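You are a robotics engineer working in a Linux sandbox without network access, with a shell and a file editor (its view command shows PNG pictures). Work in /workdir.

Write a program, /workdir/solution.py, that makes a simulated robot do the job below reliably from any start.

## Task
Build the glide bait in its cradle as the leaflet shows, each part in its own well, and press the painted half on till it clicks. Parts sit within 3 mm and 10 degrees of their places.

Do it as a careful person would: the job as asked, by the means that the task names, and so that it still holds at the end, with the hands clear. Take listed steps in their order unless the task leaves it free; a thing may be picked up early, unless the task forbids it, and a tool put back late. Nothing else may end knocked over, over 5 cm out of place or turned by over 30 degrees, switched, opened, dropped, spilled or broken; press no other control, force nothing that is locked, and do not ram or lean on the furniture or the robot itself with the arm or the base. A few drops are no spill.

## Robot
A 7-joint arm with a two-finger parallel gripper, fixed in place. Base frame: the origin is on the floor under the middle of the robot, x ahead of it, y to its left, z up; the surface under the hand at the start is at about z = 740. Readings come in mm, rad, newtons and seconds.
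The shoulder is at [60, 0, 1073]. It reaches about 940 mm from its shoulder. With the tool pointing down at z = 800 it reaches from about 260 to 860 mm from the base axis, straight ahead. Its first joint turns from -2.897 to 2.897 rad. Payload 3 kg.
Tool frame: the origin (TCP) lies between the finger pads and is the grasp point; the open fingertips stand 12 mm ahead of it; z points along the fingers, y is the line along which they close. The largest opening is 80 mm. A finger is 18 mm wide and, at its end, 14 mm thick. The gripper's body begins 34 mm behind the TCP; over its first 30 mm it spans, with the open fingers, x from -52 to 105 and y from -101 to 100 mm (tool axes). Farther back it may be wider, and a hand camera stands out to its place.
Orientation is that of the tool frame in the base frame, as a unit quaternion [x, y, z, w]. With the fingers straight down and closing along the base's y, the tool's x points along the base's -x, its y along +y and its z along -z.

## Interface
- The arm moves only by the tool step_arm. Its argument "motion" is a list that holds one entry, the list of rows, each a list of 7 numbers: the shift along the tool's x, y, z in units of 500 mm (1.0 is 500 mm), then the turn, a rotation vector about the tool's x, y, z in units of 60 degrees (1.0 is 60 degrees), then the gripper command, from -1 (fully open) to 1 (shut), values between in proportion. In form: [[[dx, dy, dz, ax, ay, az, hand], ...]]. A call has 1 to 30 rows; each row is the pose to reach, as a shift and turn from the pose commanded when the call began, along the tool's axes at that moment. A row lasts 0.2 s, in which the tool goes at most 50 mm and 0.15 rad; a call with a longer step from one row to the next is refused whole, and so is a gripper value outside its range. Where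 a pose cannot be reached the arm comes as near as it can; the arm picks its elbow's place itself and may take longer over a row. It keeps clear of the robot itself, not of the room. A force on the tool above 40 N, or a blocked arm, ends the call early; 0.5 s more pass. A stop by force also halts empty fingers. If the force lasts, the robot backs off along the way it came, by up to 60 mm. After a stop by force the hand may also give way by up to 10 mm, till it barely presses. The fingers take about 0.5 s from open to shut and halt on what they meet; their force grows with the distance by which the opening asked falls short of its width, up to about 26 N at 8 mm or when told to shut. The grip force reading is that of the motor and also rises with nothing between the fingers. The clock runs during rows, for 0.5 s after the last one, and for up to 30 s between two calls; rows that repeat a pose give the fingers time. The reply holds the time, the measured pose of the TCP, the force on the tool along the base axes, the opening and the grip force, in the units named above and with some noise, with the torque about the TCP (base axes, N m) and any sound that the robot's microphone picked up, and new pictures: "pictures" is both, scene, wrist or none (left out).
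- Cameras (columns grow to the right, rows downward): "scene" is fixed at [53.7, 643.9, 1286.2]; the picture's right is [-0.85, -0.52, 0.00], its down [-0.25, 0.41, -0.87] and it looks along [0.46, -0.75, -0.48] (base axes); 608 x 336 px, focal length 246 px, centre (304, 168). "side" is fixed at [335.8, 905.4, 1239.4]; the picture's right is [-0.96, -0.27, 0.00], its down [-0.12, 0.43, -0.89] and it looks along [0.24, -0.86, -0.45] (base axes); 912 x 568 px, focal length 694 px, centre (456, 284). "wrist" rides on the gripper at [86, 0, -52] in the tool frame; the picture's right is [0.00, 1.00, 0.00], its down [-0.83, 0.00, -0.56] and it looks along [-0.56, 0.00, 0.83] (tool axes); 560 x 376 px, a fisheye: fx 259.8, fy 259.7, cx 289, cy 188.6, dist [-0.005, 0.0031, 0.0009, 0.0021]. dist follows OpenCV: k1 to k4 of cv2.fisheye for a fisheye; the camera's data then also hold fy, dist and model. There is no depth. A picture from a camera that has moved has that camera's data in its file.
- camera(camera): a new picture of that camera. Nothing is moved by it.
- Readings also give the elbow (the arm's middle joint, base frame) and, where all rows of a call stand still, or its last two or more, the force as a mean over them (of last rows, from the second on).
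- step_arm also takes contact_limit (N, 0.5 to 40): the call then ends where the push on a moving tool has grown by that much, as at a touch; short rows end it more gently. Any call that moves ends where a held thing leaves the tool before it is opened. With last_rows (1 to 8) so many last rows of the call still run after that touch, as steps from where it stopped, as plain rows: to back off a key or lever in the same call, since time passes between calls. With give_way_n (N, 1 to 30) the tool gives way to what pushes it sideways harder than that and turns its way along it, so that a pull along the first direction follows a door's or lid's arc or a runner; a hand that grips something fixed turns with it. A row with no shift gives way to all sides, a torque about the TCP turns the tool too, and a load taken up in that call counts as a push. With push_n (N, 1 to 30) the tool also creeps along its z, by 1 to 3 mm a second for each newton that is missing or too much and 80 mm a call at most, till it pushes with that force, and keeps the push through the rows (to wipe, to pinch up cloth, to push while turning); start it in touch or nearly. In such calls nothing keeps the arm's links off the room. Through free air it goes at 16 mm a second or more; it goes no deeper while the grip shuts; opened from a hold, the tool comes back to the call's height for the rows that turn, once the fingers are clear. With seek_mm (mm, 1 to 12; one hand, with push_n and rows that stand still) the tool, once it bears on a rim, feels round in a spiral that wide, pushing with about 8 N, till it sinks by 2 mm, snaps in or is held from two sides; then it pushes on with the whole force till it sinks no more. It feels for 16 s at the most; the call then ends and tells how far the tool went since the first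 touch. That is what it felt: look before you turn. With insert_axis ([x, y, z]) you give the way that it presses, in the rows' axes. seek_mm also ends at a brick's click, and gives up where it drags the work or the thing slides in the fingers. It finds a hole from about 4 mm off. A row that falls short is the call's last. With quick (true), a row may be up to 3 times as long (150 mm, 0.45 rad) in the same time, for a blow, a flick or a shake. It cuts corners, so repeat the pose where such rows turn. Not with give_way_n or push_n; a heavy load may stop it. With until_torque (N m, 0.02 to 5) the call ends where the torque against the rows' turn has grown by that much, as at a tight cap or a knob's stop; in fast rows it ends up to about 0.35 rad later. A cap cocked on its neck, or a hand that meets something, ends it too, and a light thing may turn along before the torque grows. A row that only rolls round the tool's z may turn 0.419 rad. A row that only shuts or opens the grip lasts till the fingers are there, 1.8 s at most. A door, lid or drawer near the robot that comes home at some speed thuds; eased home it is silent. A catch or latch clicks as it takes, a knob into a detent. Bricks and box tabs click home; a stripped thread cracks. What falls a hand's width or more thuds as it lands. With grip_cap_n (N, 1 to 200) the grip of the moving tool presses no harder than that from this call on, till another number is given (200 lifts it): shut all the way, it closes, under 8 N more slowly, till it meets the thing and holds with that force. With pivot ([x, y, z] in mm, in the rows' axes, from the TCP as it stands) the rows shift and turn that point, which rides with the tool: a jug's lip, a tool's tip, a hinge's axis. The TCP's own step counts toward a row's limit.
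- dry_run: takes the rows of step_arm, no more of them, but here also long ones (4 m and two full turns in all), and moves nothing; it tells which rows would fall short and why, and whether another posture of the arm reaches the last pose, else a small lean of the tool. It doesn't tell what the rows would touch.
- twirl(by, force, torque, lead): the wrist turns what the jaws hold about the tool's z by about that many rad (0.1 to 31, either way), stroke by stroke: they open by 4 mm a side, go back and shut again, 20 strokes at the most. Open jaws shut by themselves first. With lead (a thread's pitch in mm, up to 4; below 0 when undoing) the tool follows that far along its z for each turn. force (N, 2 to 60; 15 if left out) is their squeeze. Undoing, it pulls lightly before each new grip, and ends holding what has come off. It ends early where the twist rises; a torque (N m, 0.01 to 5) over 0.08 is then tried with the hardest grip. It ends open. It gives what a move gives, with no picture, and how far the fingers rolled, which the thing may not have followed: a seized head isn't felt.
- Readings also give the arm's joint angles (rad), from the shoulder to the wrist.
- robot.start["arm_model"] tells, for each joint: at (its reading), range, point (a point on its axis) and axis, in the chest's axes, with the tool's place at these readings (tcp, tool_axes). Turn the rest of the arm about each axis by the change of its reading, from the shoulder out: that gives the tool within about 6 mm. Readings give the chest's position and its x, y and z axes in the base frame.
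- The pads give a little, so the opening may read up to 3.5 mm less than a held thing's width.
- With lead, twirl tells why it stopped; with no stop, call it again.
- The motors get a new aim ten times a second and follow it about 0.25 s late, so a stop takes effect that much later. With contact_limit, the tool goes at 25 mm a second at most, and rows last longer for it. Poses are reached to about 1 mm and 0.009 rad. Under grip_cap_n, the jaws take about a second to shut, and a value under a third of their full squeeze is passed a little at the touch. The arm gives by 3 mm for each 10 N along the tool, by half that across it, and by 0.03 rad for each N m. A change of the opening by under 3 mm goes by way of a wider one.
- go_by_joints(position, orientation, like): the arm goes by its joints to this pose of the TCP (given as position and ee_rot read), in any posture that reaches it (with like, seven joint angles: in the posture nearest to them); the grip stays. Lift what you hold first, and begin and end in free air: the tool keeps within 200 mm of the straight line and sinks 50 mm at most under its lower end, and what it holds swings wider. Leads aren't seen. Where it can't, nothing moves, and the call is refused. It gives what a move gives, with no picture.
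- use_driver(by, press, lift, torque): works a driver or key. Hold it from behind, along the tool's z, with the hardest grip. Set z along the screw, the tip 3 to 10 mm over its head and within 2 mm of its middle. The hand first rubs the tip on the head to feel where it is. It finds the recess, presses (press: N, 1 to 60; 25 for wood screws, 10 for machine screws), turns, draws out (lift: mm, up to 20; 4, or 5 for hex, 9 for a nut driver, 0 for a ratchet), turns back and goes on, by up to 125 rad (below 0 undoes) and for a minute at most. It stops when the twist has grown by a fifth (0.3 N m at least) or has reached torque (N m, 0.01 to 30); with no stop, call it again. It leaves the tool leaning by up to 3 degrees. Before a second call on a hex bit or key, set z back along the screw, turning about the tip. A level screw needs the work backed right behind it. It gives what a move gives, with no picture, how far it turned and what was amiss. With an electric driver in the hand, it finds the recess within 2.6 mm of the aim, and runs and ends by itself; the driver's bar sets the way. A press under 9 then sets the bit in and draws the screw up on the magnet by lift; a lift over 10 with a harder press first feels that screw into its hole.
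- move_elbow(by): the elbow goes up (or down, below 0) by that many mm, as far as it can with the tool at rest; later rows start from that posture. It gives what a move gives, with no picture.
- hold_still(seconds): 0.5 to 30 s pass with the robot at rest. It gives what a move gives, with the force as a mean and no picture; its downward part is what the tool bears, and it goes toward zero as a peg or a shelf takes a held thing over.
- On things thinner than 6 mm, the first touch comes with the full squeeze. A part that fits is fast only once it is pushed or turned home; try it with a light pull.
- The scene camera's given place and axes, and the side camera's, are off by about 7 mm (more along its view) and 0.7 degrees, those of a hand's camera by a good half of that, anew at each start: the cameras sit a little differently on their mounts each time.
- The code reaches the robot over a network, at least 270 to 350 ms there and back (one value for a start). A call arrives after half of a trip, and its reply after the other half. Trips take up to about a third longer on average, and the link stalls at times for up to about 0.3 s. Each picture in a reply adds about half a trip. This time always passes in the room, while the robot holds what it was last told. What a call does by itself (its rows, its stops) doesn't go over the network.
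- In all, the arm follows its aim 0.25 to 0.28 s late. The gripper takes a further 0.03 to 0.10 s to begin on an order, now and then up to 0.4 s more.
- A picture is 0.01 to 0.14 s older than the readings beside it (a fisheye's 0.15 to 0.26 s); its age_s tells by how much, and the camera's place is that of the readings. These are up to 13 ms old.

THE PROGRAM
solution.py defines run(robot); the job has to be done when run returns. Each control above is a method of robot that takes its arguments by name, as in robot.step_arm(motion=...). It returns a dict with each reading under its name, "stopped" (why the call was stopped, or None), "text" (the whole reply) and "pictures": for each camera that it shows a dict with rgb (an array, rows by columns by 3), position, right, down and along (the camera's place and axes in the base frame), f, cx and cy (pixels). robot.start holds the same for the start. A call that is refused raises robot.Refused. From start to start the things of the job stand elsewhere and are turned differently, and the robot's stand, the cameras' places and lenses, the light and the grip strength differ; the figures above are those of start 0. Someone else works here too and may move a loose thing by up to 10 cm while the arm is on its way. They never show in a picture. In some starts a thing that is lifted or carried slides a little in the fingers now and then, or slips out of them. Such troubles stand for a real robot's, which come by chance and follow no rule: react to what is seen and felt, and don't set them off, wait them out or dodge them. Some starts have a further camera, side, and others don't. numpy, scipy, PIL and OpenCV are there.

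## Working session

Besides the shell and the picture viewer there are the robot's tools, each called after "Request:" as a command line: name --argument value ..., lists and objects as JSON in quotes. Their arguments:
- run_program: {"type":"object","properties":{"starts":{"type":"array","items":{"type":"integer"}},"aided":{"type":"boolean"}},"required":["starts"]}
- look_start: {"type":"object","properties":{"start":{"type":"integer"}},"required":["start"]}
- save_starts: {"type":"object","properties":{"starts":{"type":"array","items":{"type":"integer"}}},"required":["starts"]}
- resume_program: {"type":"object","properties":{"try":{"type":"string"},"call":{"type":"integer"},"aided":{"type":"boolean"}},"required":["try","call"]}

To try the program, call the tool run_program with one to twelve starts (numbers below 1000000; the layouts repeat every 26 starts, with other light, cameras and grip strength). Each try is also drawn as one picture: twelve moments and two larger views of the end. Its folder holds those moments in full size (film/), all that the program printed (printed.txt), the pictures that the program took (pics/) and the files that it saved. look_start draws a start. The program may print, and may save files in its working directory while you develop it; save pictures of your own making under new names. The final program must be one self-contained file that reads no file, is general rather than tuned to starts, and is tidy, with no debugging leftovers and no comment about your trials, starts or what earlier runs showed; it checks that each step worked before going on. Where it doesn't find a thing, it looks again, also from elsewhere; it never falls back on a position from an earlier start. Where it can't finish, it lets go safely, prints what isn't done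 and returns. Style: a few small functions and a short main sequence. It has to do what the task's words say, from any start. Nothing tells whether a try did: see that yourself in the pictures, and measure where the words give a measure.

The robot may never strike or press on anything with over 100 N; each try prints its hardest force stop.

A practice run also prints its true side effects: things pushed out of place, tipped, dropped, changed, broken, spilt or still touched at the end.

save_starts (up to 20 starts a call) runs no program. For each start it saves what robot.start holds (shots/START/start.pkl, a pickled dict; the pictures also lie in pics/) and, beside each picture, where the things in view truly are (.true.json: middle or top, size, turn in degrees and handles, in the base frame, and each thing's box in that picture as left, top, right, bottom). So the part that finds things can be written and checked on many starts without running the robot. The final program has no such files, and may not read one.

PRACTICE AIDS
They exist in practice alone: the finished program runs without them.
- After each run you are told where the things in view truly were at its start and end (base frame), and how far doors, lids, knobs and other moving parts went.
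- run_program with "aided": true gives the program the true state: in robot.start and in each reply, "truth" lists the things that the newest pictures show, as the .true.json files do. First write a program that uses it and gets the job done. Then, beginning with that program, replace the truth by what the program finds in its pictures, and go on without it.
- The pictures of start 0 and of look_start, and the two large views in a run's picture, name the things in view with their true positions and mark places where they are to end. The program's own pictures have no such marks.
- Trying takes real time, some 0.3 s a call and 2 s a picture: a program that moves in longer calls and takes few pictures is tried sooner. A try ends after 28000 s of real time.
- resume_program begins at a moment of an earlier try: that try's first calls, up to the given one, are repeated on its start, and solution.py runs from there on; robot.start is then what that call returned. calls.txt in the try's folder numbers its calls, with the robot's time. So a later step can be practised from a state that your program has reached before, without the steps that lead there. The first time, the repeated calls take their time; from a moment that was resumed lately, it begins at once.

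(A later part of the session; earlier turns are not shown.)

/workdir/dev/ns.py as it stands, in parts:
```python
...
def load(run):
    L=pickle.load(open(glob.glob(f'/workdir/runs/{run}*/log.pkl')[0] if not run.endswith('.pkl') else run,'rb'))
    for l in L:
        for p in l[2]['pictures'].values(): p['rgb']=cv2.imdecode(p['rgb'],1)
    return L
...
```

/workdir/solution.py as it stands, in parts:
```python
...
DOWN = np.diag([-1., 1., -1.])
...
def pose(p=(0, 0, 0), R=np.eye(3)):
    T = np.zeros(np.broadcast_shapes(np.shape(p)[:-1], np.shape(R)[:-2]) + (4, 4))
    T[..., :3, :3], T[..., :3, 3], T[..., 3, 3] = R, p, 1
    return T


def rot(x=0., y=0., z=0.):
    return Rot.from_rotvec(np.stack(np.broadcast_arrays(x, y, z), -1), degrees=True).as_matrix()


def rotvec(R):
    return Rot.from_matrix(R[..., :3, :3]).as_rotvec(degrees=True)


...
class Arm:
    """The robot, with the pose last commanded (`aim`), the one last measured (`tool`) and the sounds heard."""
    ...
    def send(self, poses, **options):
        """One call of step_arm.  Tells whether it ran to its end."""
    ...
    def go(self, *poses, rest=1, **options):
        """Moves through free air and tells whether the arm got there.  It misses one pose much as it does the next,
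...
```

View /workdir/runs/024_start14/film.png

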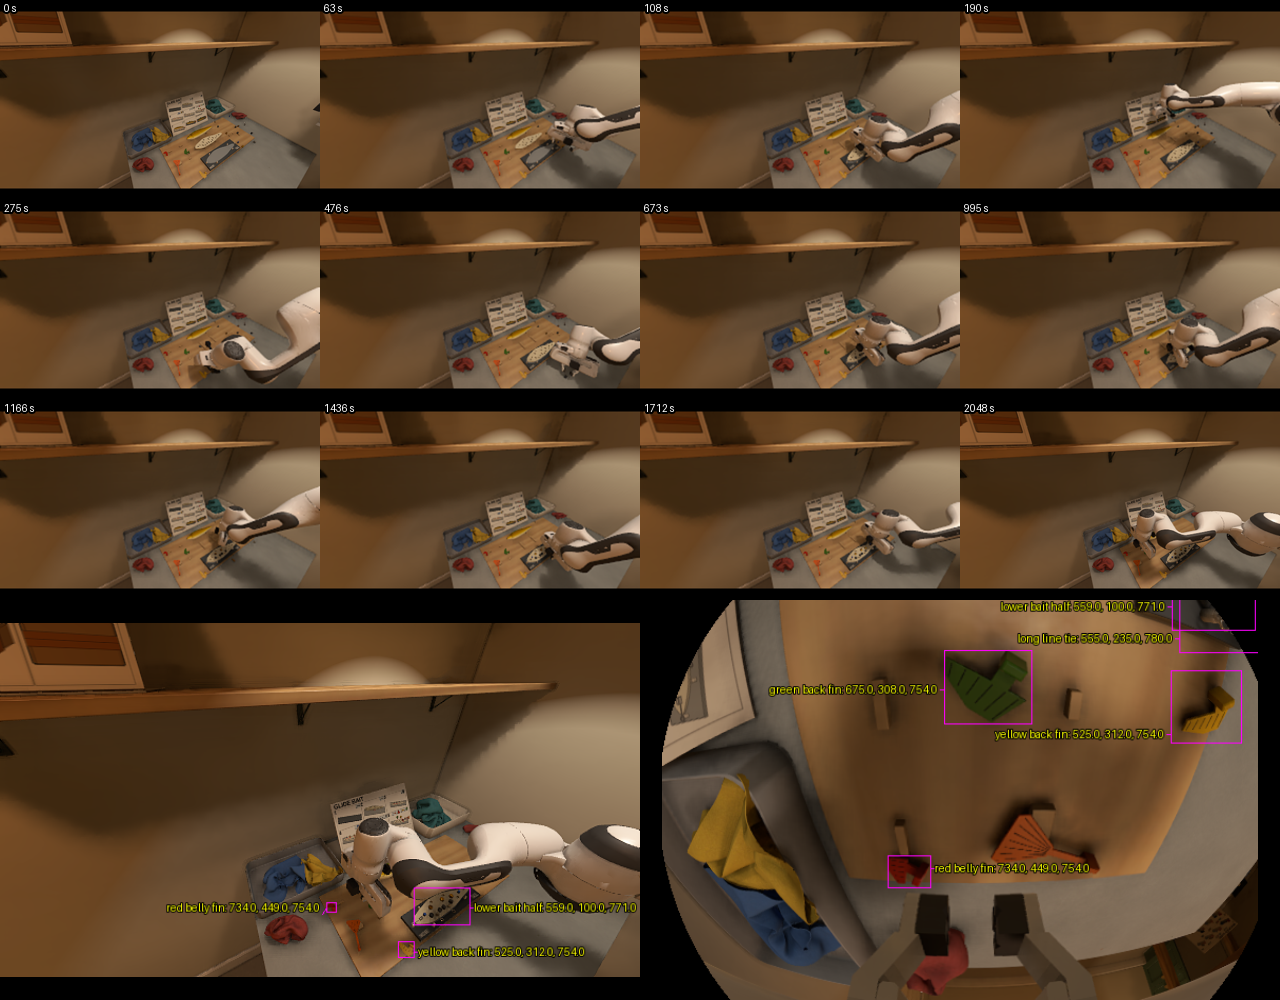

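```bash
cd /workdir && cat > /tmp/j.py <<'E'
import pickle,sys,numpy as np
np.set_printoptions(suppress=True,precision=2,linewidth=200)
log=pickle.load(open(f'runs/{sys.argv[1]}/log.pkl','rb'))
lo,hi,st=map(int,sys.argv[2:5])
for i,(n,kw,r,tag) in list(enumerate(log))[lo:hi:st]:
    print(i,tag,np.round(r['position']),np.array(r.get('joint angles',r.get('joint_angles',0))),np.round(r['elbow']),r.get('stopped') or '')
E
python3 - <<'E'
import pickle
log=pickle.load(open('/workdir/runs/024_start14/log.pkl','rb'))
print(log[1][2].keys())
for i,(n,kw,r,tag) in enumerate(log):
    if r.get('stopped') and 'contact_limit' not in kw: print(i,tag,r['text'][:600])
print(log[569][2]['text'])
print(log[16][2]['text']);print(log[17][2]['text'])
E
sed -n 15,34p runs/024_start14/notes.txt | cut -c1-200; python3 /tmp/j.py 024_start14 0 574 12
```

```text
dict_keys(['stopped', 'text', 't', 'position', 'ee_rot', 'ft_force', 'mean force', 'wrist_torque', 'opening', 'gripper_force', 'joint angles', 'elbow', "joints allow a turn about the tool's z of", 'chest position', 'chest axes', 'truth', 'pictures'])
415 hover t: 1452.5
position: [520.7, 22.1, 786.6]
ee_rot: [-0.053, 0.999, -0.001, 0.002]
ft_force: [-0.7, 0.5, 0.6]
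mean force: [-0.86, 0.15, 1.62]
wrist_torque: [0.01, -0.04, 0.02]
opening: 0.2
gripper_force: 32.6
joint angles: [0.749, 0.456, -0.585, 2.461, 0.716, 0.377, -0.572]
elbow: [239.6, 103.6, 1325.1]
joints allow a turn about the tool's z of: [2.967, -4.363]
chest position: [-0.0, -0.1, 1073.1]
chest axes: [[1.0, 0.0, 0.0], [0.0, 1.0, 0.0], [0.0, 0.0, 1.0]]
stops so far: 1, the hardest at 40 N
stopped in row 1: the force on the tool passed its limit at 40 N (the readings are from after the sto
t: 2041.7
position: [677.1, 370.0, 797.2]
ee_rot: [-0.706, 0.708, 0.003, 0.003]
ft_force: [0.4, -0.2, 0.3]
wrist_torque: [-0.01, 0.0, -0.01]
opening: 10.0
gripper_force: 0.2
joint angles: [2.855, -1.724, -1.564, 1.365, -1.719, 1.539, -0.489]
elbow: [381.1, -8.6, 1023.9]
out of reach, approached as far as the arm can: row 2 (row 2: joint 1, 2 at its end (1 is at the shoulder); short by 16.0 mm and 0.0 rad)
joints allow a turn about the tool's z of: [2.443, -3.142]
chest position: [-0.0, -0.1, 1073.1]
chest axes: [[1.0, -0.0002, 0.0], [0.0002, 1.0, 0.0], [0.0, 0.0, 1.0]]
stops so far: 1, the hardest at 40 N
t: 68.0
position: [662.2, 116.8, 813.2]
ee_rot: [0.708, -0.706, 0.0, 0.002]
ft_force: [0.2, -0.5, 0.1]
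mean force: [0.76, -0.08, -0.31]
wrist_torque: [-0.01, 0.01, 0.01]
opening: 74.2
gripper_force: 0.0
joint angles: [-0.023, 0.593, 0.216, 1.962, -0.211, 0.611, -1.244]
elbow: [307.4, 12.3, 1287.7]
joints allow a turn about the tool's z of: [4.014, -2.793]
chest position: [-0.0, -0.1, 1073.1]
chest axes: [[1.0, 0.0, 0.0], [0.0, 1.0, 0.0], [0.0, 0.0, 1.0]]
t: 71.3
position: [658.6, 114.6, 771.2]
ee_rot: [0.708, -0.706, 0.0, 0.001]
ft_force: [0.6, 0.2, 0.4]
wrist_torque: [-0.03, -0.01, 0.01]
opening: 74.2
gripper_force: 0.0
joint angles: [-0.009, 0.677, 0.192, 1.953, -0.237, 0.536, -1.227]
elbow: [319.3, 11.7, 1267.1]
joints allow a turn about the tool's z of: [4.014, -2.793]
chest position: [-0.0, -0.1, 1073.1]
chest axes: [[1.0, 0.0, 0.0], [0.0, 1.0, 0.0], [0.0, 0.0, 1.0]]
11 t50 spot cradle [556.7 101.8 763. ] -90.00 0.60
12 t56 off [ 0.3 -0.2 -3.5] [-0.03  0.13 -0.24]
13 t60 off [-1.3 -1.1  2.5] [ 0.09  0.07 -0.12]
14 t63 off [ 0.5  1.  -1.7] [-0.08  0.05  0.2 ]
14 t63 located cradle [-29.1   7.9  -1.1] [-1.2  0.2 -0. ] (0.94 0.55)
16 t68 off [1.6 1.8 4.5] [-0.2   0.08 -0.17]
16 t68 half hover [-0.01  0.1   0.  ] 0.00 (0.95 1715.97)
17 t71 approach False [-0.3 -2.  -2.5] (0.60 0.20 0.40)
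17 t71 TROUBLE lower half the fingers met something on their way
20 t79 off [-2.5 -1.8 -2.6] [ 0.11 -0.   -0.  ]
20 t79 spot lower half [660.9 100.5 773. ] -90.00 0.74
21 t85 off [-0.6  3.  -0.3] [-0.05  0.05  0.04]
22 t88 off [ 1.2 -2.7  1.2] [ 0.05 -0.1   0.09]
23 t92 off [0.8 1.1 0.3] [-0.2  -0.07 -0.04]
23 t92 located lower half [ -0.5 102.8  -5.2] [-0.09  0.02 -0.03] (0.98 0.31)
25 t98 off [-2.3 -0.5 -2.5] [ 0.33 -0.06  0.05]
25 t98 half hover [-0.04 -0.29  0.01] 0.02 (0.97 1761.08)
26 t101 approach False [-1.2  2.2  1.3] (0.40 -1.20 0.30)
27 t103 closed 56.30 58 (0.40 -0.20 -0.70)
28 t106 off [ 0.6 -2.3  1.6] [-0.25 -0.02  0.03]
0  [ 356. -313. 1054.] [ 0.07 -0.5  -0.83  2.46 -0.41  1.07 -0.49] [ -37.  -67. 1378.] 
12 cradle [622. -33. 827.] [-0.09  0.66  0.04  1.73 -0.02  1.25  0.01] [ 317.  -23. 1275.] 
24 lower half [684. 262. 841.] [ 0.34  0.73  0.18  1.62 -0.76  0.98 -1.02] [ 306.  106. 1254.] 
36 lower half [508.   6. 871.] [-0.45  0.13  0.41  2.5   0.23  0.63 -2.25] [ 178.  -20. 1374.] 
48 survey [456. 319. 888.] [-0.12  0.26  0.78  2.36 -0.32  0.61  0.9 ] [ 205.   42. 1362.] 
60 survey [ 784. -300.  888.] [-0.6   1.03  0.37  0.98 -0.35  1.18 -0.26] [ 332. -151. 1165.] 
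72 hover [548. 182. 807.] [-0.38  0.53  0.67  2.28 -0.68  0.53 -0.21] [ 278.  -30. 1311.] 
84 survey [576. 488. 886.] [ 0.33  0.8   0.56  1.5  -0.47  0.99  1.01] [ 302.  130. 1244.] 
96 survey [ 694. -130.  886.] [-0.57  0.56  0.4   1.82 -0.28  0.81 -0.03] [ 274.  -98. 1302.] 
108 hover [656. 194. 768.] [-0.09  0.79  0.49  1.84 -1.09  0.79 -0.98] [ 339.   16. 1243.] 
120 hover [413.  94. 775.] [-0.58  0.58  0.62  2.35  0.06  1.    0.55] [ 277.  -88. 1301.] 
132 hover [401.  99. 785.] [-0.32  0.25  0.43  2.79 -0.69  0.16 -0.35] [ 217.  -16. 1361.] 
144 locate [ 670. -219.  785.] [-0.59  0.74  0.26  1.8  -0.29  0.64 -0.29] [ 297. -132. 1252.] 
156 survey [694. 321. 891.] [ 0.13  0.74  0.43  1.51 -0.35  0.96  0.65] [ 324.   68. 1252.] 
168 survey [ 574. -312.  887.] [-0.79  0.41  0.25  2.03 -0.15  0.71 -0.45] [ 215. -129. 1328.] 
180 carry [544. 140. 793.] [-0.32  0.49  0.53  2.33 -0.58  0.44 -0.62] [ 274.  -28. 1319.] stopped in row 5: the force on the tool changed by as much as was asked; the commanded pose now lies on the row's line, as far along as the tool got
192 hover [546. 120. 834.] [-0.47  0.38  0.66  2.38 -0.49  0.51 -0.99] [ 244.  -35. 1340.] 
204 hover [552. 119. 822.] [-0.42  0.42  0.6   2.35 -0.51  0.49 -0.79] [ 253.  -34. 1332.] 
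216 hover [ 546. -296.  786.] [-0.76  0.56  0.2   2.12 -0.24  0.48 -0.48] [ 243. -151. 1292.] 
228 hover [ 645. -294.  757.] [-1.1   1.05  0.67  1.55 -0.24  0.92 -2.12] [ 247. -250. 1175.] 
240 hover [400.  14. 786.] [-0.47  0.21  0.35  2.84 -0.62  0.13 -0.39] [ 198.  -41. 1365.] 
252 survey [680. 476. 885.] [ 0.48  1.02  0.32  0.99 -0.29  1.16  0.77] [ 325.  164. 1173.] 
264 survey [ 574. -127.  890.] [-0.44  0.23  0.2   2.3  -0.07  0.61 -0.19] [ 205.  -50. 1362.] 
276 hover [486. 161. 759.] [ 1.28  0.81 -0.93  2.58 -0.75 -0.49  1.4 ] [ 195.  231. 1256.] 
288 hover [399. 104. 761.] [ 0.3   0.3  -0.    2.81 -0.02  0.03 -0.73] [ 226.   50. 1350.] 
300 hover [642. -96. 772.] [ 0.04  0.64 -0.2   2.03  0.24  0.5  -0.6 ] [ 314.   -1. 1279.] 
312 hover [513. -86. 773.] [-0.02  0.41 -0.13  2.49  0.2   0.26 -1.03] [ 260.  -13. 1330.] 
324 locate [614.  50. 812.] [ 0.23  0.47 -0.13  2.19  0.13  0.5  -0.52] [ 272.   37. 1317.] 
336 survey [459.  50. 883.] [ 0.45 -0.06 -0.33  2.72 -0.04  0.47  0.15] [ 126.   -0. 1394.] 
348 hover [488.  62. 783.] [ 0.52  0.35 -0.28  2.57  0.52  0.25 -0.14] [ 230.   72. 1341.] 
360 hover [409. 104. 758.] [ 0.68  0.64 -0.34  2.16  0.12  1.25 -0.14] [ 274.  137. 1279.] 
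372 hover [401.  99. 764.] [ 0.66  0.32 -0.21  2.76  0.73  0.1  -1.31] [ 208.   93. 1348.] 
384 hover [ 766. -346.  764.] [-0.14  1.21 -0.54  1.1   0.79  0.86 -0.89] [ 373.  -88. 1117.] 
396 locate [505. -30. 787.] [ 0.36  0.36 -0.34  2.53  0.44  0.29 -1.96] [ 244.   40. 1342.] 
408 locate [506.  89. 811.] [ 0.71  0.31 -0.45  2.53  0.4   0.35 -1.4 ] [ 210.   84. 1348.] 
420 locate [523. 101. 818.] [ 0.52  0.3  -0.27  2.48  0.21  0.38 -2.14] [ 219.   66. 1351.] 
432 survey [695.  45. 885.] [ 0.79  0.68 -0.81  1.84  0.63  0.89 -0.32] [ 270.  131. 1282.] 
444 locate [478. 141. 782.] [ 2.23 -0.78 -2.09  2.45 -1.28  0.7  -1.18] [ 272. -154. 1268.] 
456 hover [488.  64. 754.] [ 2.28 -0.67 -2.33  2.45 -1.22  0.5   0.41] [ 265. -142. 1287.] 
468 hover [404.  96. 757.] [ 1.8  -1.12 -2.06  2.55 -1.03  0.8  -1.52] [ 195. -276. 1178.] 
480 hover [402. 102. 762.] [ 1.89 -1.   -1.98  2.65 -1.62  0.89  0.21] [ 222. -248. 1216.] 
492 hover [ 493. -220.  762.] [ 1.49 -0.97 -2.1   2.28 -1.35  0.81  0.72] [ 109. -286. 1220.] 
504 hover [ 768. -122.  795.] [ 2.28 -1.11 -2.22  1.61 -1.55  0.93  1.62] [ 305. -193. 1165.] 
516 hover [400.  11. 787.] [ 1.52 -0.98 -1.87  2.73 -1.58  0.92 -0.54] [ 124. -281. 1226.] 
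528 locate [605. 113. 812.] [ 2.25 -0.96 -2.03  2.09 -1.17  0.93  1.44] [ 292. -173. 1224.] 
540 carry [403.  99. 762.] [ 2.1  -1.09 -2.02  2.33 -0.88  1.27  0.86] [ 275. -218. 1189.] 
552 carry [540. 102. 795.] [ 2.17 -0.93 -1.99  2.28 -1.32  0.97 -0.49] [ 276. -182. 1237.] 
564 carry [556. 220. 805.] [ 2.4  -1.03 -1.98  2.13 -1.26  0.97 -0.38] [ 324. -136. 1207.] 
```

```bash
cd /workdir && cat > /tmp/drift.py <<'E'
import pickle,sys,glob,numpy as np
np.set_printoptions(suppress=True,precision=2,linewidth=220)
for d in sorted(glob.glob('runs/02[1-9]_*')):
    try: log=pickle.load(open(d+'/log.pkl','rb'))
    except Exception: continue
    J=np.array([r['joint angles'] for n,kw,r,t in log if 'joint angles' in r]); E=np.array([r['elbow'] for n,kw,r,t in log if 'elbow' in r])
    short=[i for i,(n,kw,r,t) in enumerate(log) if 'out of reach' in r['text']]
    print(d[5:],len(J),'j3 every 40:',J[::40,2],'max|j3|',abs(J[:,2]).max(),'minE',E[:,2].min(),'short',len(short))
log=pickle.load(open('runs/024_start14/log.pkl','rb'))
print(log[0][2]['arm_model'])
E
python3 /tmp/drift.py; python3 /tmp/j.py 024_start14 424 446 1; sed -n 470,492p runs/024_start14/notes.txt | cut -c1-220;  sed -n 515,530p runs/024_start14/notes.txt | cut -c1-220
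```

```text
021_start26 472 j3 every 40: [-0.81 -0.55 -0.38 -0.02  0.35  0.31  0.13 -0.08  0.07  0.03  0.37  0.12] max|j3| 1.14 minE 1110.4 short 0
021_start27 792 j3 every 40: [-0.01  0.09  0.14  0.2   0.22  0.31 -0.16 -0.04  0.05  0.11 -0.28  0.03 -0.48 -0.51 -0.24 -0.46 -0.07 -0.07 -0.53 -0.53] max|j3| 0.869 minE 1119.3 short 0
021_start28 130 j3 every 40: [ 0.01 -0.2  -0.27 -0.17] max|j3| 0.463 minE 1130.1 short 0
021_start30 430 j3 every 40: [-0.19  0.11  0.21 -0.04 -0.02 -0.58  0.4   0.08 -0.15 -0.09 -0.17] max|j3| 0.586 minE 1048.2 short 0
021_start32 386 j3 every 40: [0.01 0.24 0.34 0.28 0.34 0.44 0.61 0.32 0.31 0.24] max|j3| 1.108 minE 1085.9 short 0
021_start37 357 j3 every 40: [ 0.01  0.02  0.28 -0.27 -0.32 -0.3   0.23  0.24 -0.35] max|j3| 0.712 minE 1056.3 short 1
022_start27 660 j3 every 40: [-0.01  0.17  0.67  0.97  0.93  0.89  0.89  0.88  0.86  0.81  0.83  0.83  0.78  0.77  0.37  0.41  0.42] max|j3| 1.279 minE 1063.8 short 0
022_start30 644 j3 every 40: [-0.19 -0.16  0.    0.01  0.02  0.02  0.03  0.03  0.    0.72  0.74  0.73  0.74  0.59  0.3   0.31  0.02] max|j3| 0.803 minE 1129.5 short 0
022_start32 633 j3 every 40: [0.01 0.07 0.2  0.21 0.22 0.22 0.22 0.23 0.36 0.36 0.35 0.35 0.34 0.43 0.43 0.41] max|j3| 0.831 minE 1147.9 short 0
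023_start29 522 j3 every 40: [-0.02  0.41  0.52  0.15 -0.04  0.02 -0.03 -0.05  0.01  0.11 -0.57  0.05 -0.43 -0.21] max|j3| 0.916 minE 1080.4 short 0
023_start31 376 j3 every 40: [0.02 0.13 0.29 0.5  0.41 1.03 0.27 0.15 0.87 0.78] max|j3| 1.199 minE 1058.7 short 0
023_start33 452 j3 every 40: [ 0.01 -0.02 -0.28  0.03 -0.33 -0.13 -0.93 -0.04 -0.23 -0.21 -0.15 -0.05] max|j3| 0.934 minE 1066.2 short 0
023_start34 410 j3 every 40: [-0.52  0.21  0.18  0.11  0.03  0.92  0.32  0.02  0.26  0.46  0.17] max|j3| 1.002 minE 1030.0 short 0
023_start42 472 j3 every 40: [ 0.01 -0.13 -0.04  0.08 -0.45 -0.36 -0.19 -0.45 -0.27 -0.18 -0.8  -0.33] max|j3| 0.89 minE 1046.3 short 0
023_start50 5 j3 every 40: [0.02] max|j3| 0.466 minE 1390.4 short 0
024_start14 574 j3 every 40: [-0.83  0.66  0.68  0.62  0.49  0.61  0.35 -0.32  0.07 -0.34 -0.47 -2.3  -1.98 -1.84 -2.4 ] max|j3| 2.396 minE 1023.1 short 3
024_start24 706 j3 every 40: [ 0.54  0.33  0.51  0.54 -0.11 -0.06 -0.24 -0.65 -0.2  -0.29 -0.57 -0.64 -0.1   0.14  0.27  0.61  0.45  0.37] max|j3| 1.133 minE 1061.1 short 0
{'at': [0.06929, -0.49532, -0.82641, 2.45568, -0.40911, 1.0739, -0.48974], 'range': [[-2.86234, 2.86234], [-1.72788, 1.72788], [-2.86234, 2.86234], [0.10472, 3.03687], [-2.86234, 2.86234], [-0.57596, 3.12414], [-3.64774, 2.07694]], 'point': [[60.0, 0.0, 0.0], [60.0, 0.0, 0.0], [-89.9, -10.4, 278.0], [-36.6, -67.5, 304.6], [277.8, -272.1, 188.0], [277.8, -272.1, 188.0], [355.4, -313.4, 81.0]], 'axis': [[0.0, 0.0, 1.0], [-0.0693, 0.9976, 0.0], [-0.4742, -0.0329, 0.8798], [0.5986, 0.7207, 0.3497], [0.7759, -0.4131, -0.4768], [0.47, 0.8827, 0.0], [-0.0002, 0.0001, -1.0]], 'slides': [False, False, False, False, False, False, False], 'tcp': [355.4, -313.4, -19.0], 'tool_axes': [[-1.0, -0.0005, 0.0002], [-0.0005, 1.0, 0.0001], [-0.0002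, 0.0001, -1.0]]}
424 survey [679. 475. 888.] [ 1.    1.09 -0.65  0.99  0.6   1.23  0.44] [ 269.  234. 1161.] 
425 survey [575. 488. 886.] [ 1.29  0.84 -0.69  1.5   0.6   1.02  0.44] [ 187.  252. 1238.] 
426 survey [457. 491. 890.] [ 1.57  0.63 -0.75  1.87  0.56  0.86  0.55] [ 115.  235. 1293.] 
427 survey [458. 324. 887.] [ 1.63  0.34 -0.93  2.33  0.45  0.65  0.36] [ 118.  153. 1356.] 
428 survey [577. 320. 885.] [ 1.31  0.59 -0.8   1.97  0.58  0.82  0.18] [ 175.  204. 1302.] 
429 survey [696. 321. 887.] [ 1.01  0.86 -0.72  1.48  0.62  1.04  0.14] [ 254.  210. 1235.] 
430 survey [786. 308. 888.] [ 0.71  1.14 -0.64  0.89  0.61  1.27  0.2 ] [ 332.  167. 1143.] 
431 survey [815.  52. 884.] [ 0.51  1.02 -0.71  1.19  0.65  1.16 -0.21] [ 351.   96. 1186.] 
432 survey [695.  45. 885.] [ 0.79  0.68 -0.81  1.84  0.63  0.89 -0.32] [ 270.  131. 1282.] 
433 survey [572.  50. 884.] [ 1.1   0.38 -0.98  2.33  0.52  0.66 -0.27] [ 194.  112. 1351.] 
434 survey [454.  47. 886.] [ 1.27 -0.21 -1.23  2.72 -0.4   0.52  0.4 ] [ 122.  -62. 1388.] 
435 survey [ 456. -129.  886.] [ 1.13 -0.27 -1.52  2.65 -0.53  0.56  0.06] [  99. -110. 1378.] 
436 survey [ 575. -130.  884.] [ 1.81 -0.51 -2.07  2.25 -0.68  0.75  0.22] [ 176. -163. 1329.] 
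437 survey [ 696. -130.  887.] [ 2.16 -0.78 -2.24  1.78 -0.73  0.96  0.24] [ 257. -178. 1263.] 
438 survey [ 818. -130.  886.] [ 2.52 -1.11 -2.32  1.08 -0.77  1.24  0.13] [ 344. -132. 1159.] 
439 survey [ 790. -298.  888.] [ 2.39 -1.18 -2.35  0.89 -0.75  1.3  -0.14] [ 327. -172. 1140.] 
440 survey [ 697. -311.  885.] [ 2.06 -0.91 -2.3   1.49 -0.74  1.07 -0.07] [ 246. -222. 1223.] 
441 survey [ 578. -309.  886.] [ 1.73 -0.66 -2.2   1.97 -0.7   0.87 -0.09] [ 163. -221. 1294.] 
442 survey [ 453. -310.  885.] [ 1.32 -0.42 -2.02  2.36 -0.61  0.69 -0.24] [  92. -178. 1346.] 
443 locate [488. 146. 782.] [ 2.37 -0.68 -2.2   2.43 -1.14  0.59  0.06] [ 276. -118. 1287.] 
444 locate [478. 141. 782.] [ 2.23 -0.78 -2.09  2.45 -1.28  0.7  -1.18] [ 272. -154. 1268.] 
445 locate [478. 141. 782.] [ 2.23 -0.78 -2.09  2.45 -1.28  0.7  -1.18] [ 272. -154. 1268.] 
398 t1408 hover [ 0.04 -0.03 -0.02] (0.82 139.66)
399 t1410 approach False [0.4 1.3 0.5] (-0.10 -0.30 0.00)
400 t1412 closed 6.50 8 (-0.70 -0.10 0.30)
401 t1413 off [ 0.72 -0.39 -0.67] [-0.11 -0.04 -0.22]
402 t1416 off [0.5  0.57 0.51] [0.27 0.2  0.04]
403 t1419 DROP dowel 2 (-49 -27 -5 -5)
404 t1420 off [-0.7 -0.8 -1.4] [ 0. -0.  0.]
405 t1421 TROUBLE dowel dropped [79.4 -7.4 57.3]
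408 t1427 off [ 1.9 -3.8  0.1] [ 0.14 -0.18  0.  ]
409 t1430 off [ 1.2  0.3 -2.2] [-0.18 -0.14 -0.16]
409 t1430 see (dowel) 3 dowel [ 77.9 -32.   -7. ] up [-0.01  0.    1.  ] 0.83 [-0.4  0.6]
410 t1436 off [-0.13  0.03  0.69] [-0.18 -0.14 -0.05]
411 t1439 off [0.9 1.3 2.3] [ 0.25  0.05 -0.01]
411 t1439 see (dowel) 3 dowel [ 77.7 -32.1  -7.1] up [ 0. -0.  1.] 0.84 [-0.4  0.6]
411 t1439 plan (dowel 80 -4) insert 3.31 8 16.00 lean 0.00 0.00 grip [-8.   0.  13.4]
413 t1449 off [-0.4  1.3 -1.5] [ 0.01 -0.11 -0.  ]
413 t1449 hover [-0.01 -0.09  0.13] (0.76 137.93)
414 t1451 approach False [ 0.92 -0.64  0.7 ] (0.50 -0.10 -0.60)
415 t1452 closed 0.20 8 (-0.70 0.50 0.60)
415 t1452 TROUBLE dowel the fingers did not close on it as planned [ 77.7 -39.    7.7]
418 t1459 off [-0.71 -0.93  0.53] [-0.01  0.11 -0.  ]
419 t1461 off [ 1.4 -0.5  2.1] [-0.01  0.11  0.  ]
419 t1461 see (dowel) 3 dowel [ 90.8 -24.6  -7.1] up [-0.07 -0.08  1.  ] 0.53 [ 0.1 -0.1]
441 t1587 off [ 2.2  0.9 -0.3] [-0.23  0.11 -0.  ]
442 t1590 off [-2.9  0.6 -1.7] [-0.23  0.11 -0.  ]
442 t1590 stock ((red -350 172 1.00) (tai -316 66 1.00) (yel -207 -33 1.00) (gre -210 117 1.00) (wei 321 -68 0.46) (dow 33 -66 0.56) (wei 374 29 0.22) (wei 457 67 0.30) (wei 234 221 0.41) (wei 373 222 0.21))
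443 t1602 off [0.8 1.5 1.5] [-0.04 -0.16 -0.  ]
444 t1606 off [-1.5 -2.3  0.9] [-0.17  0.19 -0.08]
444 t1606 see (dowel) 0.56 dowel [ 30.5 -65.2 -35. ] up [ 1.   -0.02 -0.04] 0.71 [-0.3  0.4]
444 t1606 plan (dowel 80 -4) park 6.01 18 26.00 lean 0.90 0.90 grip [ -8.  -10.4   0. ]
446 t1616 off [ 0.71 -0.23  0.02] [-0.03 -0.07 -0.06]
446 t1616 hover [-0.02 -0.   -0.01] (0.84 125.68)
447 t1618 approach True [-0.6  0.3  7. ] (-0.20 0.10 0.60)
447 t1618 TROUBLE dowel the fingers met something on their way [ 35.6 -71.8 -17.4]
450 t1625 off [-0.   0.2 -2.8] [0.03 0.16 0.21]
451 t1629 off [-1.4  0.   0.9] [ 0.04  0.11 -0.27]
451 t1629 see (dowel) 0.56 dowel [ 30.4 -65.2 -34.5] up [ 1.    0.02 -0.02] 0.68 [-0.3  0.5]
452 t1632 off [-0.2 -0.4  1.2] [ 0.04  0.11 -0.08]
453 t1635 off [ 2.2  2.  -1.9] [ 0.04  0.11 -0.02]
```

```bash
cd /workdir && grep -v " off " runs/024_start24/notes.txt | grep -E "TROUBLE|SHORT|DROP|HEARD|spot|see |plan |stock|tipped|seat " | cut -c1-190 | sed -n 1,400p | awk '{print}' | grep -v "seat " | cut -c1-170 | head -170
```

```text
0 t0 spot first [319.4 549.1 763. ] -45.00 0.83
1 t6 spot lower half [404.2 607.1 773. ] -45.00 0.69
11 t48 spot cradle [322.3 534.6 763. ] -45.00 0.51
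12 t54 spot cradle [321.8 536.8 763. ] -45.00 0.75
29 t109 spot painted half [467.6 678.7 763. ] -45.00 0.66
55 t191 stock ((red -294 107 1.00) (tai -356 -7 1.00) (yel -202 84 1.00) (gre -200 -53 1.00) (wei 420 -38 0.32) (wei 187 -33 0.54) (wei 355 -11 0.64) (wei 287 -5 0.46) (r
57 t206 see (weight hanger tie) 0.64 weight [352.4 -12.4 -20.7] up [-0.01  0.01  1.  ] 0.82 [ 0. -0.]
57 t206 plan (weight -80 -13) insert 0.41 12 20.00 lean 0.00 0.00 grip [ 0.   0.  14.4]
70 t246 see (weight hanger tie) 0.64 weight [277.2  60.3 -20.8] up [-0.  0.  1.] 0.77 [ 0.1 -0.1]
70 t246 plan (weight -40 -15) insert 0.40 12 20.00 lean 0.00 0.00 grip [ 0.   0.  14.4]
77 t268 DROP weight 2 (44 14 -15 -15)
79 t270 TROUBLE weight dropped [-39.4 -14.5  55.2]
83 t279 see (weight) 3 weight [-39.4   9.    5.8] up [ 1.    0.06 -0.01] 0.77 [ 0. -0.]
85 t286 see (weight) 3 weight [-39.2   9.1   6. ] up [1.   0.07 0.01] 0.76 [ 0. -0.]
85 t286 plan (weight -40 -15) park 6.61 12 20.00 lean 35.22 49.00 grip [12.1  0.   6. ]
97 t320 see (weight) 2 weight [  -2.  -161.1  -29.7] up [-0.    0.01  1.  ] 0.86 [-0.  0.]
97 t320 plan (weight -40 -15) insert 0.40 12 20.00 lean 0.00 0.00 grip [ 0.   0.  14.4]
109 t352 see (weight hanger tie) 0.54 weight [186.2 -34.7 -20.9] up [-0.  0.  1.] 0.88 [ 0. -0.]
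109 t352 plan (weight -20 -15) insert 0.41 12 20.00 lean 0.00 0.00 grip [ 0.   0.  14.4]
121 t389 see (weight hanger tie dowel) 0.53 tie [372.9  47.7 -36.6] up [-0.07  0.09  0.99] 0.50 [ 0.1 -0.2]
122 t400 see (weight hanger tie dowel) 0.53 tie [371.5  54.  -33.2] up [0.06 0.45 0.89] 0.44 [ 0.2 -0.3]
123 t432 see (weight hanger tie dowel) 0.53 tie [375.7  49.7 -31.5] up [-0.05  0.05  1.  ] 0.39 [ 0.1 -0.1]
125 t468 see (weight hanger tie dowel) 0.52 dowel [206.5  39.6 -21. ] up [-0. -0.  1.] 0.87 [-0.3  0.5]
127 t478 see (weight hanger tie) 0.46 hanger [285.3  -5.  -20.7] up [-0.02  0.42  0.91] 0.76 [ 0.2 -0.3]
130 t498 see (weight hanger tie) 0.44 tie [252.1 221.5 -20.3] up [0.01 0.01 1.  ] 0.78 [ 0.2 -0.3]
132 t512 see (weight hanger tie dowel) 0.32 hanger [422.2 -36.5 -30.5] up [ 0.   -0.01  1.  ] 0.76 [-0. -0.]
153 t576 stock ((red -295 106 1.00) (tai -356 -6 1.00) (yel -202 84 1.00) (gre -201 -53 1.00) (wei 423 -40 0.32) (wei 463 -24 0.58) (wei 287 -6 0.40) (rat 231 -5 0.63) (r
155 t592 see (weight hanger tie dowel) 0.58 weight [463.  -20.9 -32.7] up [ 1.    0.01 -0.01] 0.74 [ 0. -0.]
155 t592 plan (weight 20 -14) park 7.17 12 20.00 lean 50.00 34.00 grip [-11.7   0.    7.7]
166 t626 see (weight) 2 weight [ 182.2 -161.1  -29.8] up [0.   0.01 1.  ] 0.84 [0. 0.]
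166 t626 plan (weight 20 -14) insert 0.40 12 20.00 lean 0.00 0.00 grip [ 0.   0.  14.4]
173 t644 DROP weight 1 (-44 -16 -16 -16)
175 t646 TROUBLE weight dropped [ 22.4 -15.8  60.7]
179 t655 see (weight) 3 weight [ 19.  -15.6  -7.5] up [-0.06  0.14  0.99] 0.61 [ 0.1 -0.1]
180 t663 see (weight) 3 weight [ 19.6 -15.5  -7.5] up [0.03 0.09 1.  ] 0.55 [ 0.  -0.1]
181 t696 see (weight) 3 weight [ 18.9 -15.5  -7.1] up [0.11 0.15 0.98] 0.59 [ 0.1 -0.1]
201 t780 stock ((red -294 107 1.00) (tai -356 -7 1.00) (yel -202 84 1.00) (gre -201 -53 1.00) (wei 26 -90 0.60) (wei 420 -37 0.35) (wei 287 -5 0.46) (rat 230 -4 0.65) (ra
203 t796 see (weight hanger tie dowel) 0.60 weight [ 21.  -89.4 -33. ] up [1.   0.06 0.01] 0.82 [ 0. -0.]
203 t796 plan (weight 20 -14) park 10.13 12 20.00 lean 25.20 53.00 grip [11.3  0.   7.5]
215 t832 see (weight) 2 weight [  -2.2 -159.9  -29.9] up [-0. -0.  1.] 0.86 [-0.   0.1]
215 t832 plan (weight 20 -14) insert 0.40 12 20.00 lean 0.00 0.00 grip [ 0.   0.  14.4]
227 t862 see (rattle) 0.65 rattle [229.2  -6.9 -21.1] up [-0.01 -0.02  1.  ] 0.90 [ 0.4 -1.4]
227 t862 plan (rattle -60 5) insert 0.44 12 20.00 lean 0.00 0.00 grip [ 0.   0.  14.4]
240 t898 see (rattle) 0.62 rattle [246.   19.2 -21.4] up [ 0. -0.  1.] 0.89 [ 0.4 -1.3]
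240 t898 plan (rattle 0 5) insert 0.41 12 20.00 lean 0.00 0.00 grip [ 0.   0.  14.4]
247 t918 DROP rattle 2 (49 26 4 4)
249 t920 TROUBLE rattle dropped [ 0.8  2.1 53.5]
253 t929 see (rattle) 3 rattle [-1.1  5.8  4. ] up [ 0.79 -0.02 -0.61] 0.88 [ 0.3 -1.3]
255 t937 see (rattle) 3 rattle [-1.2  6.1  3.6] up [0.79 0.02 0.62] 0.86 [ 0.3 -1.3]
255 t937 plan (rattle 0 5) insert 4.21 12 20.00 lean 41.76 10.00 grip [-6.4  0.  13.5]
289 t1032 stock ((red -295 107 1.00) (tai -356 -6 1.00) (yel -202 84 1.00) (gre -201 -53 1.00) (wei 425 -37 0.33) (wei 287 -5 0.44) (wei 206 41 0.46) (dow 470 84 0.54) (w
291 t1051 see (rattle) 0.71 rattle [235.  268.  -29.8] up [-0.02 -0.02  1.  ] 0.90 [ 0.3 -1.2]
291 t1051 plan (rattle 40 -2) insert 6.54 12 20.00 lean 30.00 30.00 grip [-9.9  0.  13.2]
307 t1101 see (dowel) 0.54 dowel [468.8  83.4 -29.7] up [ 0.01 -0.    1.  ] 0.83 [-0.4  0.6]
307 t1101 plan (dowel -98 -1) insert 0.41 8 16.00 lean 0.00 0.00 grip [ 0.   0.  14.4]
315 t1124 DROP dowel 2 (48 23 -2 -2)
317 t1126 TROUBLE dowel dropped [-98.1  -0.2  57.8]
321 t1135 see (dowel) 3 dowel [-99.2  22.3  -7. ] up [0.04 0.02 1.  ] 0.63 [-0.3  0.5]
323 t1143 see (dowel) 3 dowel [-99.2  22.5  -6.6] up [0.01 0.04 1.  ] 0.71 [-0.3  0.5]
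323 t1143 plan (dowel -98 -1) park 4.97 None 14.00 lean 12.00 12.00 grip [ 0.1  2.3 18.9]
334 t1176 see (dowel) 2 dowel [   2.8 -163.   -29.8] up [0.01 0.   1.  ] 0.93 [-0.3  0.5]
334 t1176 plan (dowel -98 -1) insert 0.41 8 16.00 lean 0.00 0.00 grip [ 0.   0.  14.4]
349 t1213 see (weight hanger tie dowel) 0.46 dowel [206.1  39.2 -20.8] up [-0. -0.  1.] 0.87 [-0.2  0.4]
349 t1213 plan (dowel 80 -4) insert 0.42 8 16.00 lean 0.00 0.00 grip [ 0.   0.  14.4]
362 t1251 see (weight hanger tie) 0.44 hanger [285.3  -5.5 -20.9] up [-0.01  0.39  0.92] 0.78 [ 0.2 -0.3]
362 t1251 plan (hanger -60 -20) insert 2.67 6 14.00 lean 22.97 0.00 grip [ 0.   0.  14.4]
369 t1273 DROP hanger 1 (-46 -21 -21 -21)
371 t1276 TROUBLE hanger dropped [-62.4 -23.1  57.2]
375 t1284 see (hanger) 3 hanger [-59.7 -55.  -24.9] up [-0.09 -0.99 -0.12] 0.56 [-0.  0.]
376 t1302 see (hanger) 3 hanger [-59.1 -54.9 -23.1] up [-0.03  0.75  0.66] 0.69 [-0.  0.]
378 t1341 see (hanger) 3 hanger [-59.  -54.6 -19.4] up [-0.03  0.54  0.84] 0.65 [-0.  0.]
378 t1341 plan (hanger -60 -20) insert 4.19 6 14.00 lean 32.47 0.00 grip [ 0.   0.  14.4]
390 t1376 see (weight hanger tie) 0.42 tie [251.9 221.3 -21.2] up [ 0.01 -0.01  1.  ] 0.76 [ 0.1 -0.1]
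392 t1396 see (weight hanger tie dowel) 0.33 tie [-219.6  233.2  -23.3] up [ 0.16 -0.17  0.97] 0.53 [0. 0.]
393 t1408 see (weight hanger tie dowel) 0.33 tie [-250.   230.6  -34.2] up [-0.12  0.16  0.98] 0.48 [ 0.  -0.1]
394 t1441 see (weight hanger tie dowel) 0.33 tie [-255.8  237.2  -29. ] up [ 0.24  0.94 -0.25] 0.50 [-0.  0.]
396 t1478 see (weight hanger tie) 0.33 hanger [422.1 -36.3 -30. ] up [0.01 0.   1.  ] 0.73 [-0. -0.]
396 t1478 plan (hanger 0 -20) insert 1.91 6 14.00 lean 0.00 0.00 grip [ 0.   0.  14.4]
409 t1516 see (tie) 0.42 tie [252.  221.3 -20.8] up [0.02 0.01 1.  ] 0.75 [ 0.2 -0.2]
409 t1516 plan (tie -118 -4) park 2.73 12 20.00 lean 18.00 18.00 grip [ 0.   6.7 14. ]
421 t1548 see (tie) 2 tie [  90.3 -161.2  -30.2] up [ 0.01 -0.02  1.  ] 0.71 [ 0.  -0.1]
421 t1548 plan (tie -118 -4) insert 0.42 6 14.00 lean 0.00 0.00 grip [ 0.   0.  14.4]
428 t1568 DROP tie 1 (-51 -28 -5 -5)
430 t1571 TROUBLE tie dropped [-118.5   -3.3   57.1]
434 t1580 see (tie) 3 tie [-118.6  -19.6   -7.5] up [-0.09 -0.35  0.93] 0.50 [ 0.1 -0.1]
435 t1604 see (tie) 3 tie [-134.6  -40.4  -34. ] up [0.07 0.99 0.09] 0.48 [-0.  0.]
436 t1636 see (tie) 3 tie [-118.9  -19.8   -8. ] up [-0.11 -0.31  0.95] 0.49 [-0. -0.]
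456 t1720 stock ((red -294 107 1.00) (tai -356 -6 1.00) (yel -202 84 1.00) (gre -201 -53 1.00) (wei -131 -64 0.22) (wei 364 -43 0.18) (wei -481 132 0.56) (wei -460 158 0.
459 t1741 see (weight hanger tie dowel) 0.22 tie [-120.4  -63.2  -36.2] up [-0.03  1.   -0.02] 0.79 [-0.  0.]
459 t1741 plan (tie -118 -4) park 3.40 12 20.00 lean 0.00 0.00 grip [ -0.  -10.4 -10. ]
470 t1774 see (tie) 2 tie [  -1.9 -157.1  -35.9] up [-0.06  1.   -0.04] 0.73 [ 0.1 -0.1]
470 t1774 plan (tie -118 -4) park 10.86 12 20.00 lean 48.00 36.00 grip [ -0.  -12.5  10.8]
481 t1806 see (tie) 2 tie [  -1.5 -161.8  -30.4] up [0.02 0.   1.  ] 0.75 [ 0. -0.]
481 t1806 plan (tie -118 -4) insert 0.41 6 14.00 lean 0.00 0.00 grip [ 0.   0.  14.4]
493 t1840 see (green fin) 1.00 green fin [-198.7  -39.7  -21.2] up [-0.03 -0.53  0.85] 0.80 [-0.3 -0.8]
493 t1840 plan (green fin -40 17) insert 3.77 12 20.00 lean 25.81 6.00 grip [ 0.   4.5 14.9]
501 t1868 DROP green fin 1 (-47 -24 0 23)
503 t1870 TROUBLE green fin dropped [-39.8  21.5  59.5]
507 t1879 see (green fin) 3 green fin [-57.5 -16.2  -8.2] up [-0.06 -0.22  0.97] 0.45 [ 0.2 -0.2]
508 t1902 see (green fin) 3 green fin [-43.4 -36.1 -31.9] up [ 0.44  0.89 -0.14] 0.50 [0. 0.]
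509 t1935 see (green fin) 3 green fin [-54.8 -22.6  -5.2] up [-0.72 -0.69 -0.1 ] 0.41 [ 0.  -0.1]
529 t2019 stock ((red -294 107 1.00) (tai -356 -6 1.00) (yel -202 84 1.00) (gre -57 -120 1.00) (wei -480 132 0.56) (wei -460 157 0.51) (wei -258 241 0.18) (wei -234 259 0
531 t2034 see (green fin) 1.00 green fin [ -44.7 -105.3  -30.2] up [-0.03 -0.24  0.97] 0.82 [-0.4 -0.9]
531 t2034 plan (green fin -40 17) insert 3.05 12 20.00 lean 10.40 6.00 grip [ 0.   4.5 14.9]
546 t2079 see (yellow fin) 1.00 yellow fin [-209.    92.   -20.3] up [-0.04 -0.32  0.95] 0.85 [ 0.4 -1.5]
546 t2079 plan (yellow fin 20 14) insert 1.82 6 14.00 lean 19.03 0.00 grip [ 0.   0.  15.4]
554 t2103 DROP yellow fin 1 (54 34 14 14)
556 t2105 TROUBLE yellow fin dropped [20.4 13.4 59.7]
560 t2115 see (yellow fin) 3 yellow fin [ 15.3  59.  -20.7] up [-0.02 -0.32  0.95] 0.84 [ 0.3 -1.5]
562 t2134 see (yellow fin) 3 yellow fin [ 15.2  59.  -20.4] up [-0.02 -0.34  0.94] 0.81 [ 0.3 -1.1]
562 t2134 plan (yellow fin 20 14) insert 2.17 6 16.00 lean 13.13 0.00 grip [ 0.   0.  15.4]
574 t2166 see (red fin) 1.00 red fin [-284.1  110.9  -20.7] up [-0.    0.32  0.95] 0.88 [ 1.2 -0.5]
574 t2166 plan (red fin 60 -14) insert 6.44 6 16.00 lean 27.04 24.00 grip [ 1.6 -0.  18.3]
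582 t2192 DROP red fin 2 (42 13 -15 -15)
584 t2194 TROUBLE red fin dropped [ 60.2 -15.2  63.3]
588 t2203 see (red fin) 3 red fin [53.2  8.5 10.1] up [0.26 0.38 0.89] 0.85 [ 1.1 -0.4]
590 t2219 see (red fin) 3 red fin [53.1  8.3 10. ] up [0.25 0.37 0.89] 0.83 [ 1.1 -0.5]
590 t2219 plan (red fin 60 -14) insert 3.50 6 24.00 lean 14.49 0.00 grip [ 2.  -0.  15.4]
604 t2258 see (red fin) 3 red fin [ 57.8 -17.1   4.5] up [-0.22  0.53  0.82] 0.55 [ 1.  -0.3]
605 t2279 see (red fin) 3 red fin [ 58.1 -20.6   6.8] up [-0.18  0.77  0.61] 0.82 [ 1.  -0.4]
605 t2279 plan (red fin 60 -14) insert 4.21 6 28.00 lean 18.62 0.00 grip [ 0.   0.  15.4]
620 t2347 see (tail fin) 1.00 tail fin [-366.3   30.4  -20.1] up [-0.12 -0.02  0.99] 0.88 [ 0.8 -0.8]
620 t2347 plan (tail fin 108.40 -5) insert 2.50 12 20.00 lean 7.48 0.00 grip [ 0.   0.  15.4]
627 t2372 DROP tail fin 1 (45 19 -7 -7)
629 t2375 TROUBLE tail fin dropped [107.7  -7.   56.9]
633 t2383 see (tail fin) 3 tail fin [ 86.2 -24.8  -7.5] up [-0.17 -0.01  0.99] 0.40 [ 0. -0.]
634 t2405 see (tail fin) 3 tail fin [ 60.8 -27.8   6.8] up [-0.4  -0.92  0.01] 0.46 [ 0.9 -0.1]
635 t2438 see (tail fin) 3 tail fin [ 61.9 -27.6   6.6] up [-0.39  0.92 -0.03] 0.40 [ 0.9 -0.2]
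655 t2524 stock ((tai 154 56 1.00) (wei -481 132 0.56) (wei -460 158 0.59) (wei -257 242 0.17) (wei -233 262 0.31))
657 t2542 see (tail fin) 1.00 tail fin [110.4  55.  -20.2] up [-0.13  0.    0.99] 0.86 [ 0.7 -1.1]
657 t2542 plan (tail fin 108.40 -5) insert 1.34 12 20.00 lean 7.48 0.00 grip [ 0.   0.  15.4]
696 t2666 HEARD snap
```

```bash
cd /workdir && sed -n 155,166p runs/024_start14/notes.txt | cut -c1-200; cat > dev/elbow.py <<'E'


def run(robot):
    np.set_printoptions(suppress=True, precision=2, linewidth=200)
    arm = Arm(robot)
    def show(what): print(what, round(arm.reply["t"], 1), (arm.tool - arm.aim)[:3, 3], rotvec(inv(arm.aim) @ arm.tool), np.array(arm.reply["joint angles"]), np.round(arm.reply["elbow"]), [l for l in arm.reply["text"].split("\n") if ": [" not in l and not l.startswith(("t:", "opening", "gripper_f"))])
    at = lambda x, y, z=888, yaw=0: pose((x, y, z), rot(z=yaw) @ DOWN)
    show("start")
    arm.go(at(572, 50)); show("go")
    arm.reply = robot.move_elbow(by=200); show("elbow up")
    arm.send([arm.aim]); show("still")
    arm.reply = robot.move_elbow(by=200); show("elbow up again")
    arm.go(at(780, 300)); show("go")
    arm.reply = robot.move_elbow(by=-60); show("elbow down")
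    arm.send([arm.aim]); show("still")
    arm.reply = robot.move_elbow(by=200); show("elbow up")
    arm.send([arm.aim]); show("still")
    arm.go(at(572, 50)); show("go")
    arm.reply = robot.move_elbow(by=-80); show("elbow down")
    for k in range(3):
        s = np.sign(arm.reply["joint angles"][2])
        for xy in ((454, 47), (456, 50 + s * 180), (620, 50 + s * 180), (572, 50)):
            arm.go(at(*xy)); show("go %s" % (xy,))
        if abs(arm.reply["joint angles"][2]) > 1.7: break
    arm.go(at(450, 100, 1020)); show("home")
    t = arm.aim
    try:
        arm.reply = robot.go_by_joints(position=t[:3, 3].tolist(), orientation=Rot.from_matrix(t[:3, :3]).as_quat().tolist(), like=[0.25, -0.2, 0, 2.3, 0, 0.8, -0.5]); show("joints")
    except robot.Refused as e: print("refused", e)
    arm.send([arm.aim]); show("still")
    arm.go(at(572, 50)); show("go")
E
dev/build.sh dev/elbow.py; cat dev/build.sh; grep -n "def note" solution.py
```

```text
137 t507 face [ 0.14 -0.05  0.  ] -0.05 (0.97 1548.82)
137 t507 seat weight 0.18 0.70
138 t512 off [-1.6  0.9 -3. ] [ 0.06 -0.1  -0.06]
139 t514 off [-0.6 -1.4  1.3] [ 0.06 -0.1   0.14]
139 t514 see (weight hanger tie) 0.66 weight [284.2  41.1 -21.4] up [-0.01  0.    1.  ] 0.78 [ 0.1 -0.1]
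139 t514 plan (weight -40 -15) insert 0.40 12 20.00 lean 0.00 0.00 grip [ 0.   0.  14.4]
141 t526 off [ 0.3  -0.48 -0.15] [ 0.01 -0.11 -0.12]
141 t526 hover [-0.02 -0.01 -0.01] (0.06 196.21)
141 t526 TROUBLE weight it is not where it was [284.6  41.4  17.9]
144 t533 off [-0.6 -0.3 -1.3] [ 0.01 -0.11 -0.04]
145 t535 off [ 0.2  1.2 -0.1] [-0.25  0.33  0.1 ]
145 t535 see (weight) 0.66 weight [279.6  28.5 -24.2] up [0.99 0.12 0.07] 0.45 [ 0.2 -0.3]
1704 solution.py
#!/bin/bash
# build.sh [extra dev files]: concatenates the pieces into solution.py
cd /workdir; cat src/*.py "$@" > solution.py; python3 -m py_compile solution.py && wc -l solution.py
```

```bash
cd /workdir && cat >> dev/elbow.py <<'E'
def note(*a, **k): pass
E
dev/build.sh dev/elbow.py
```

```text
1705 solution.py
```

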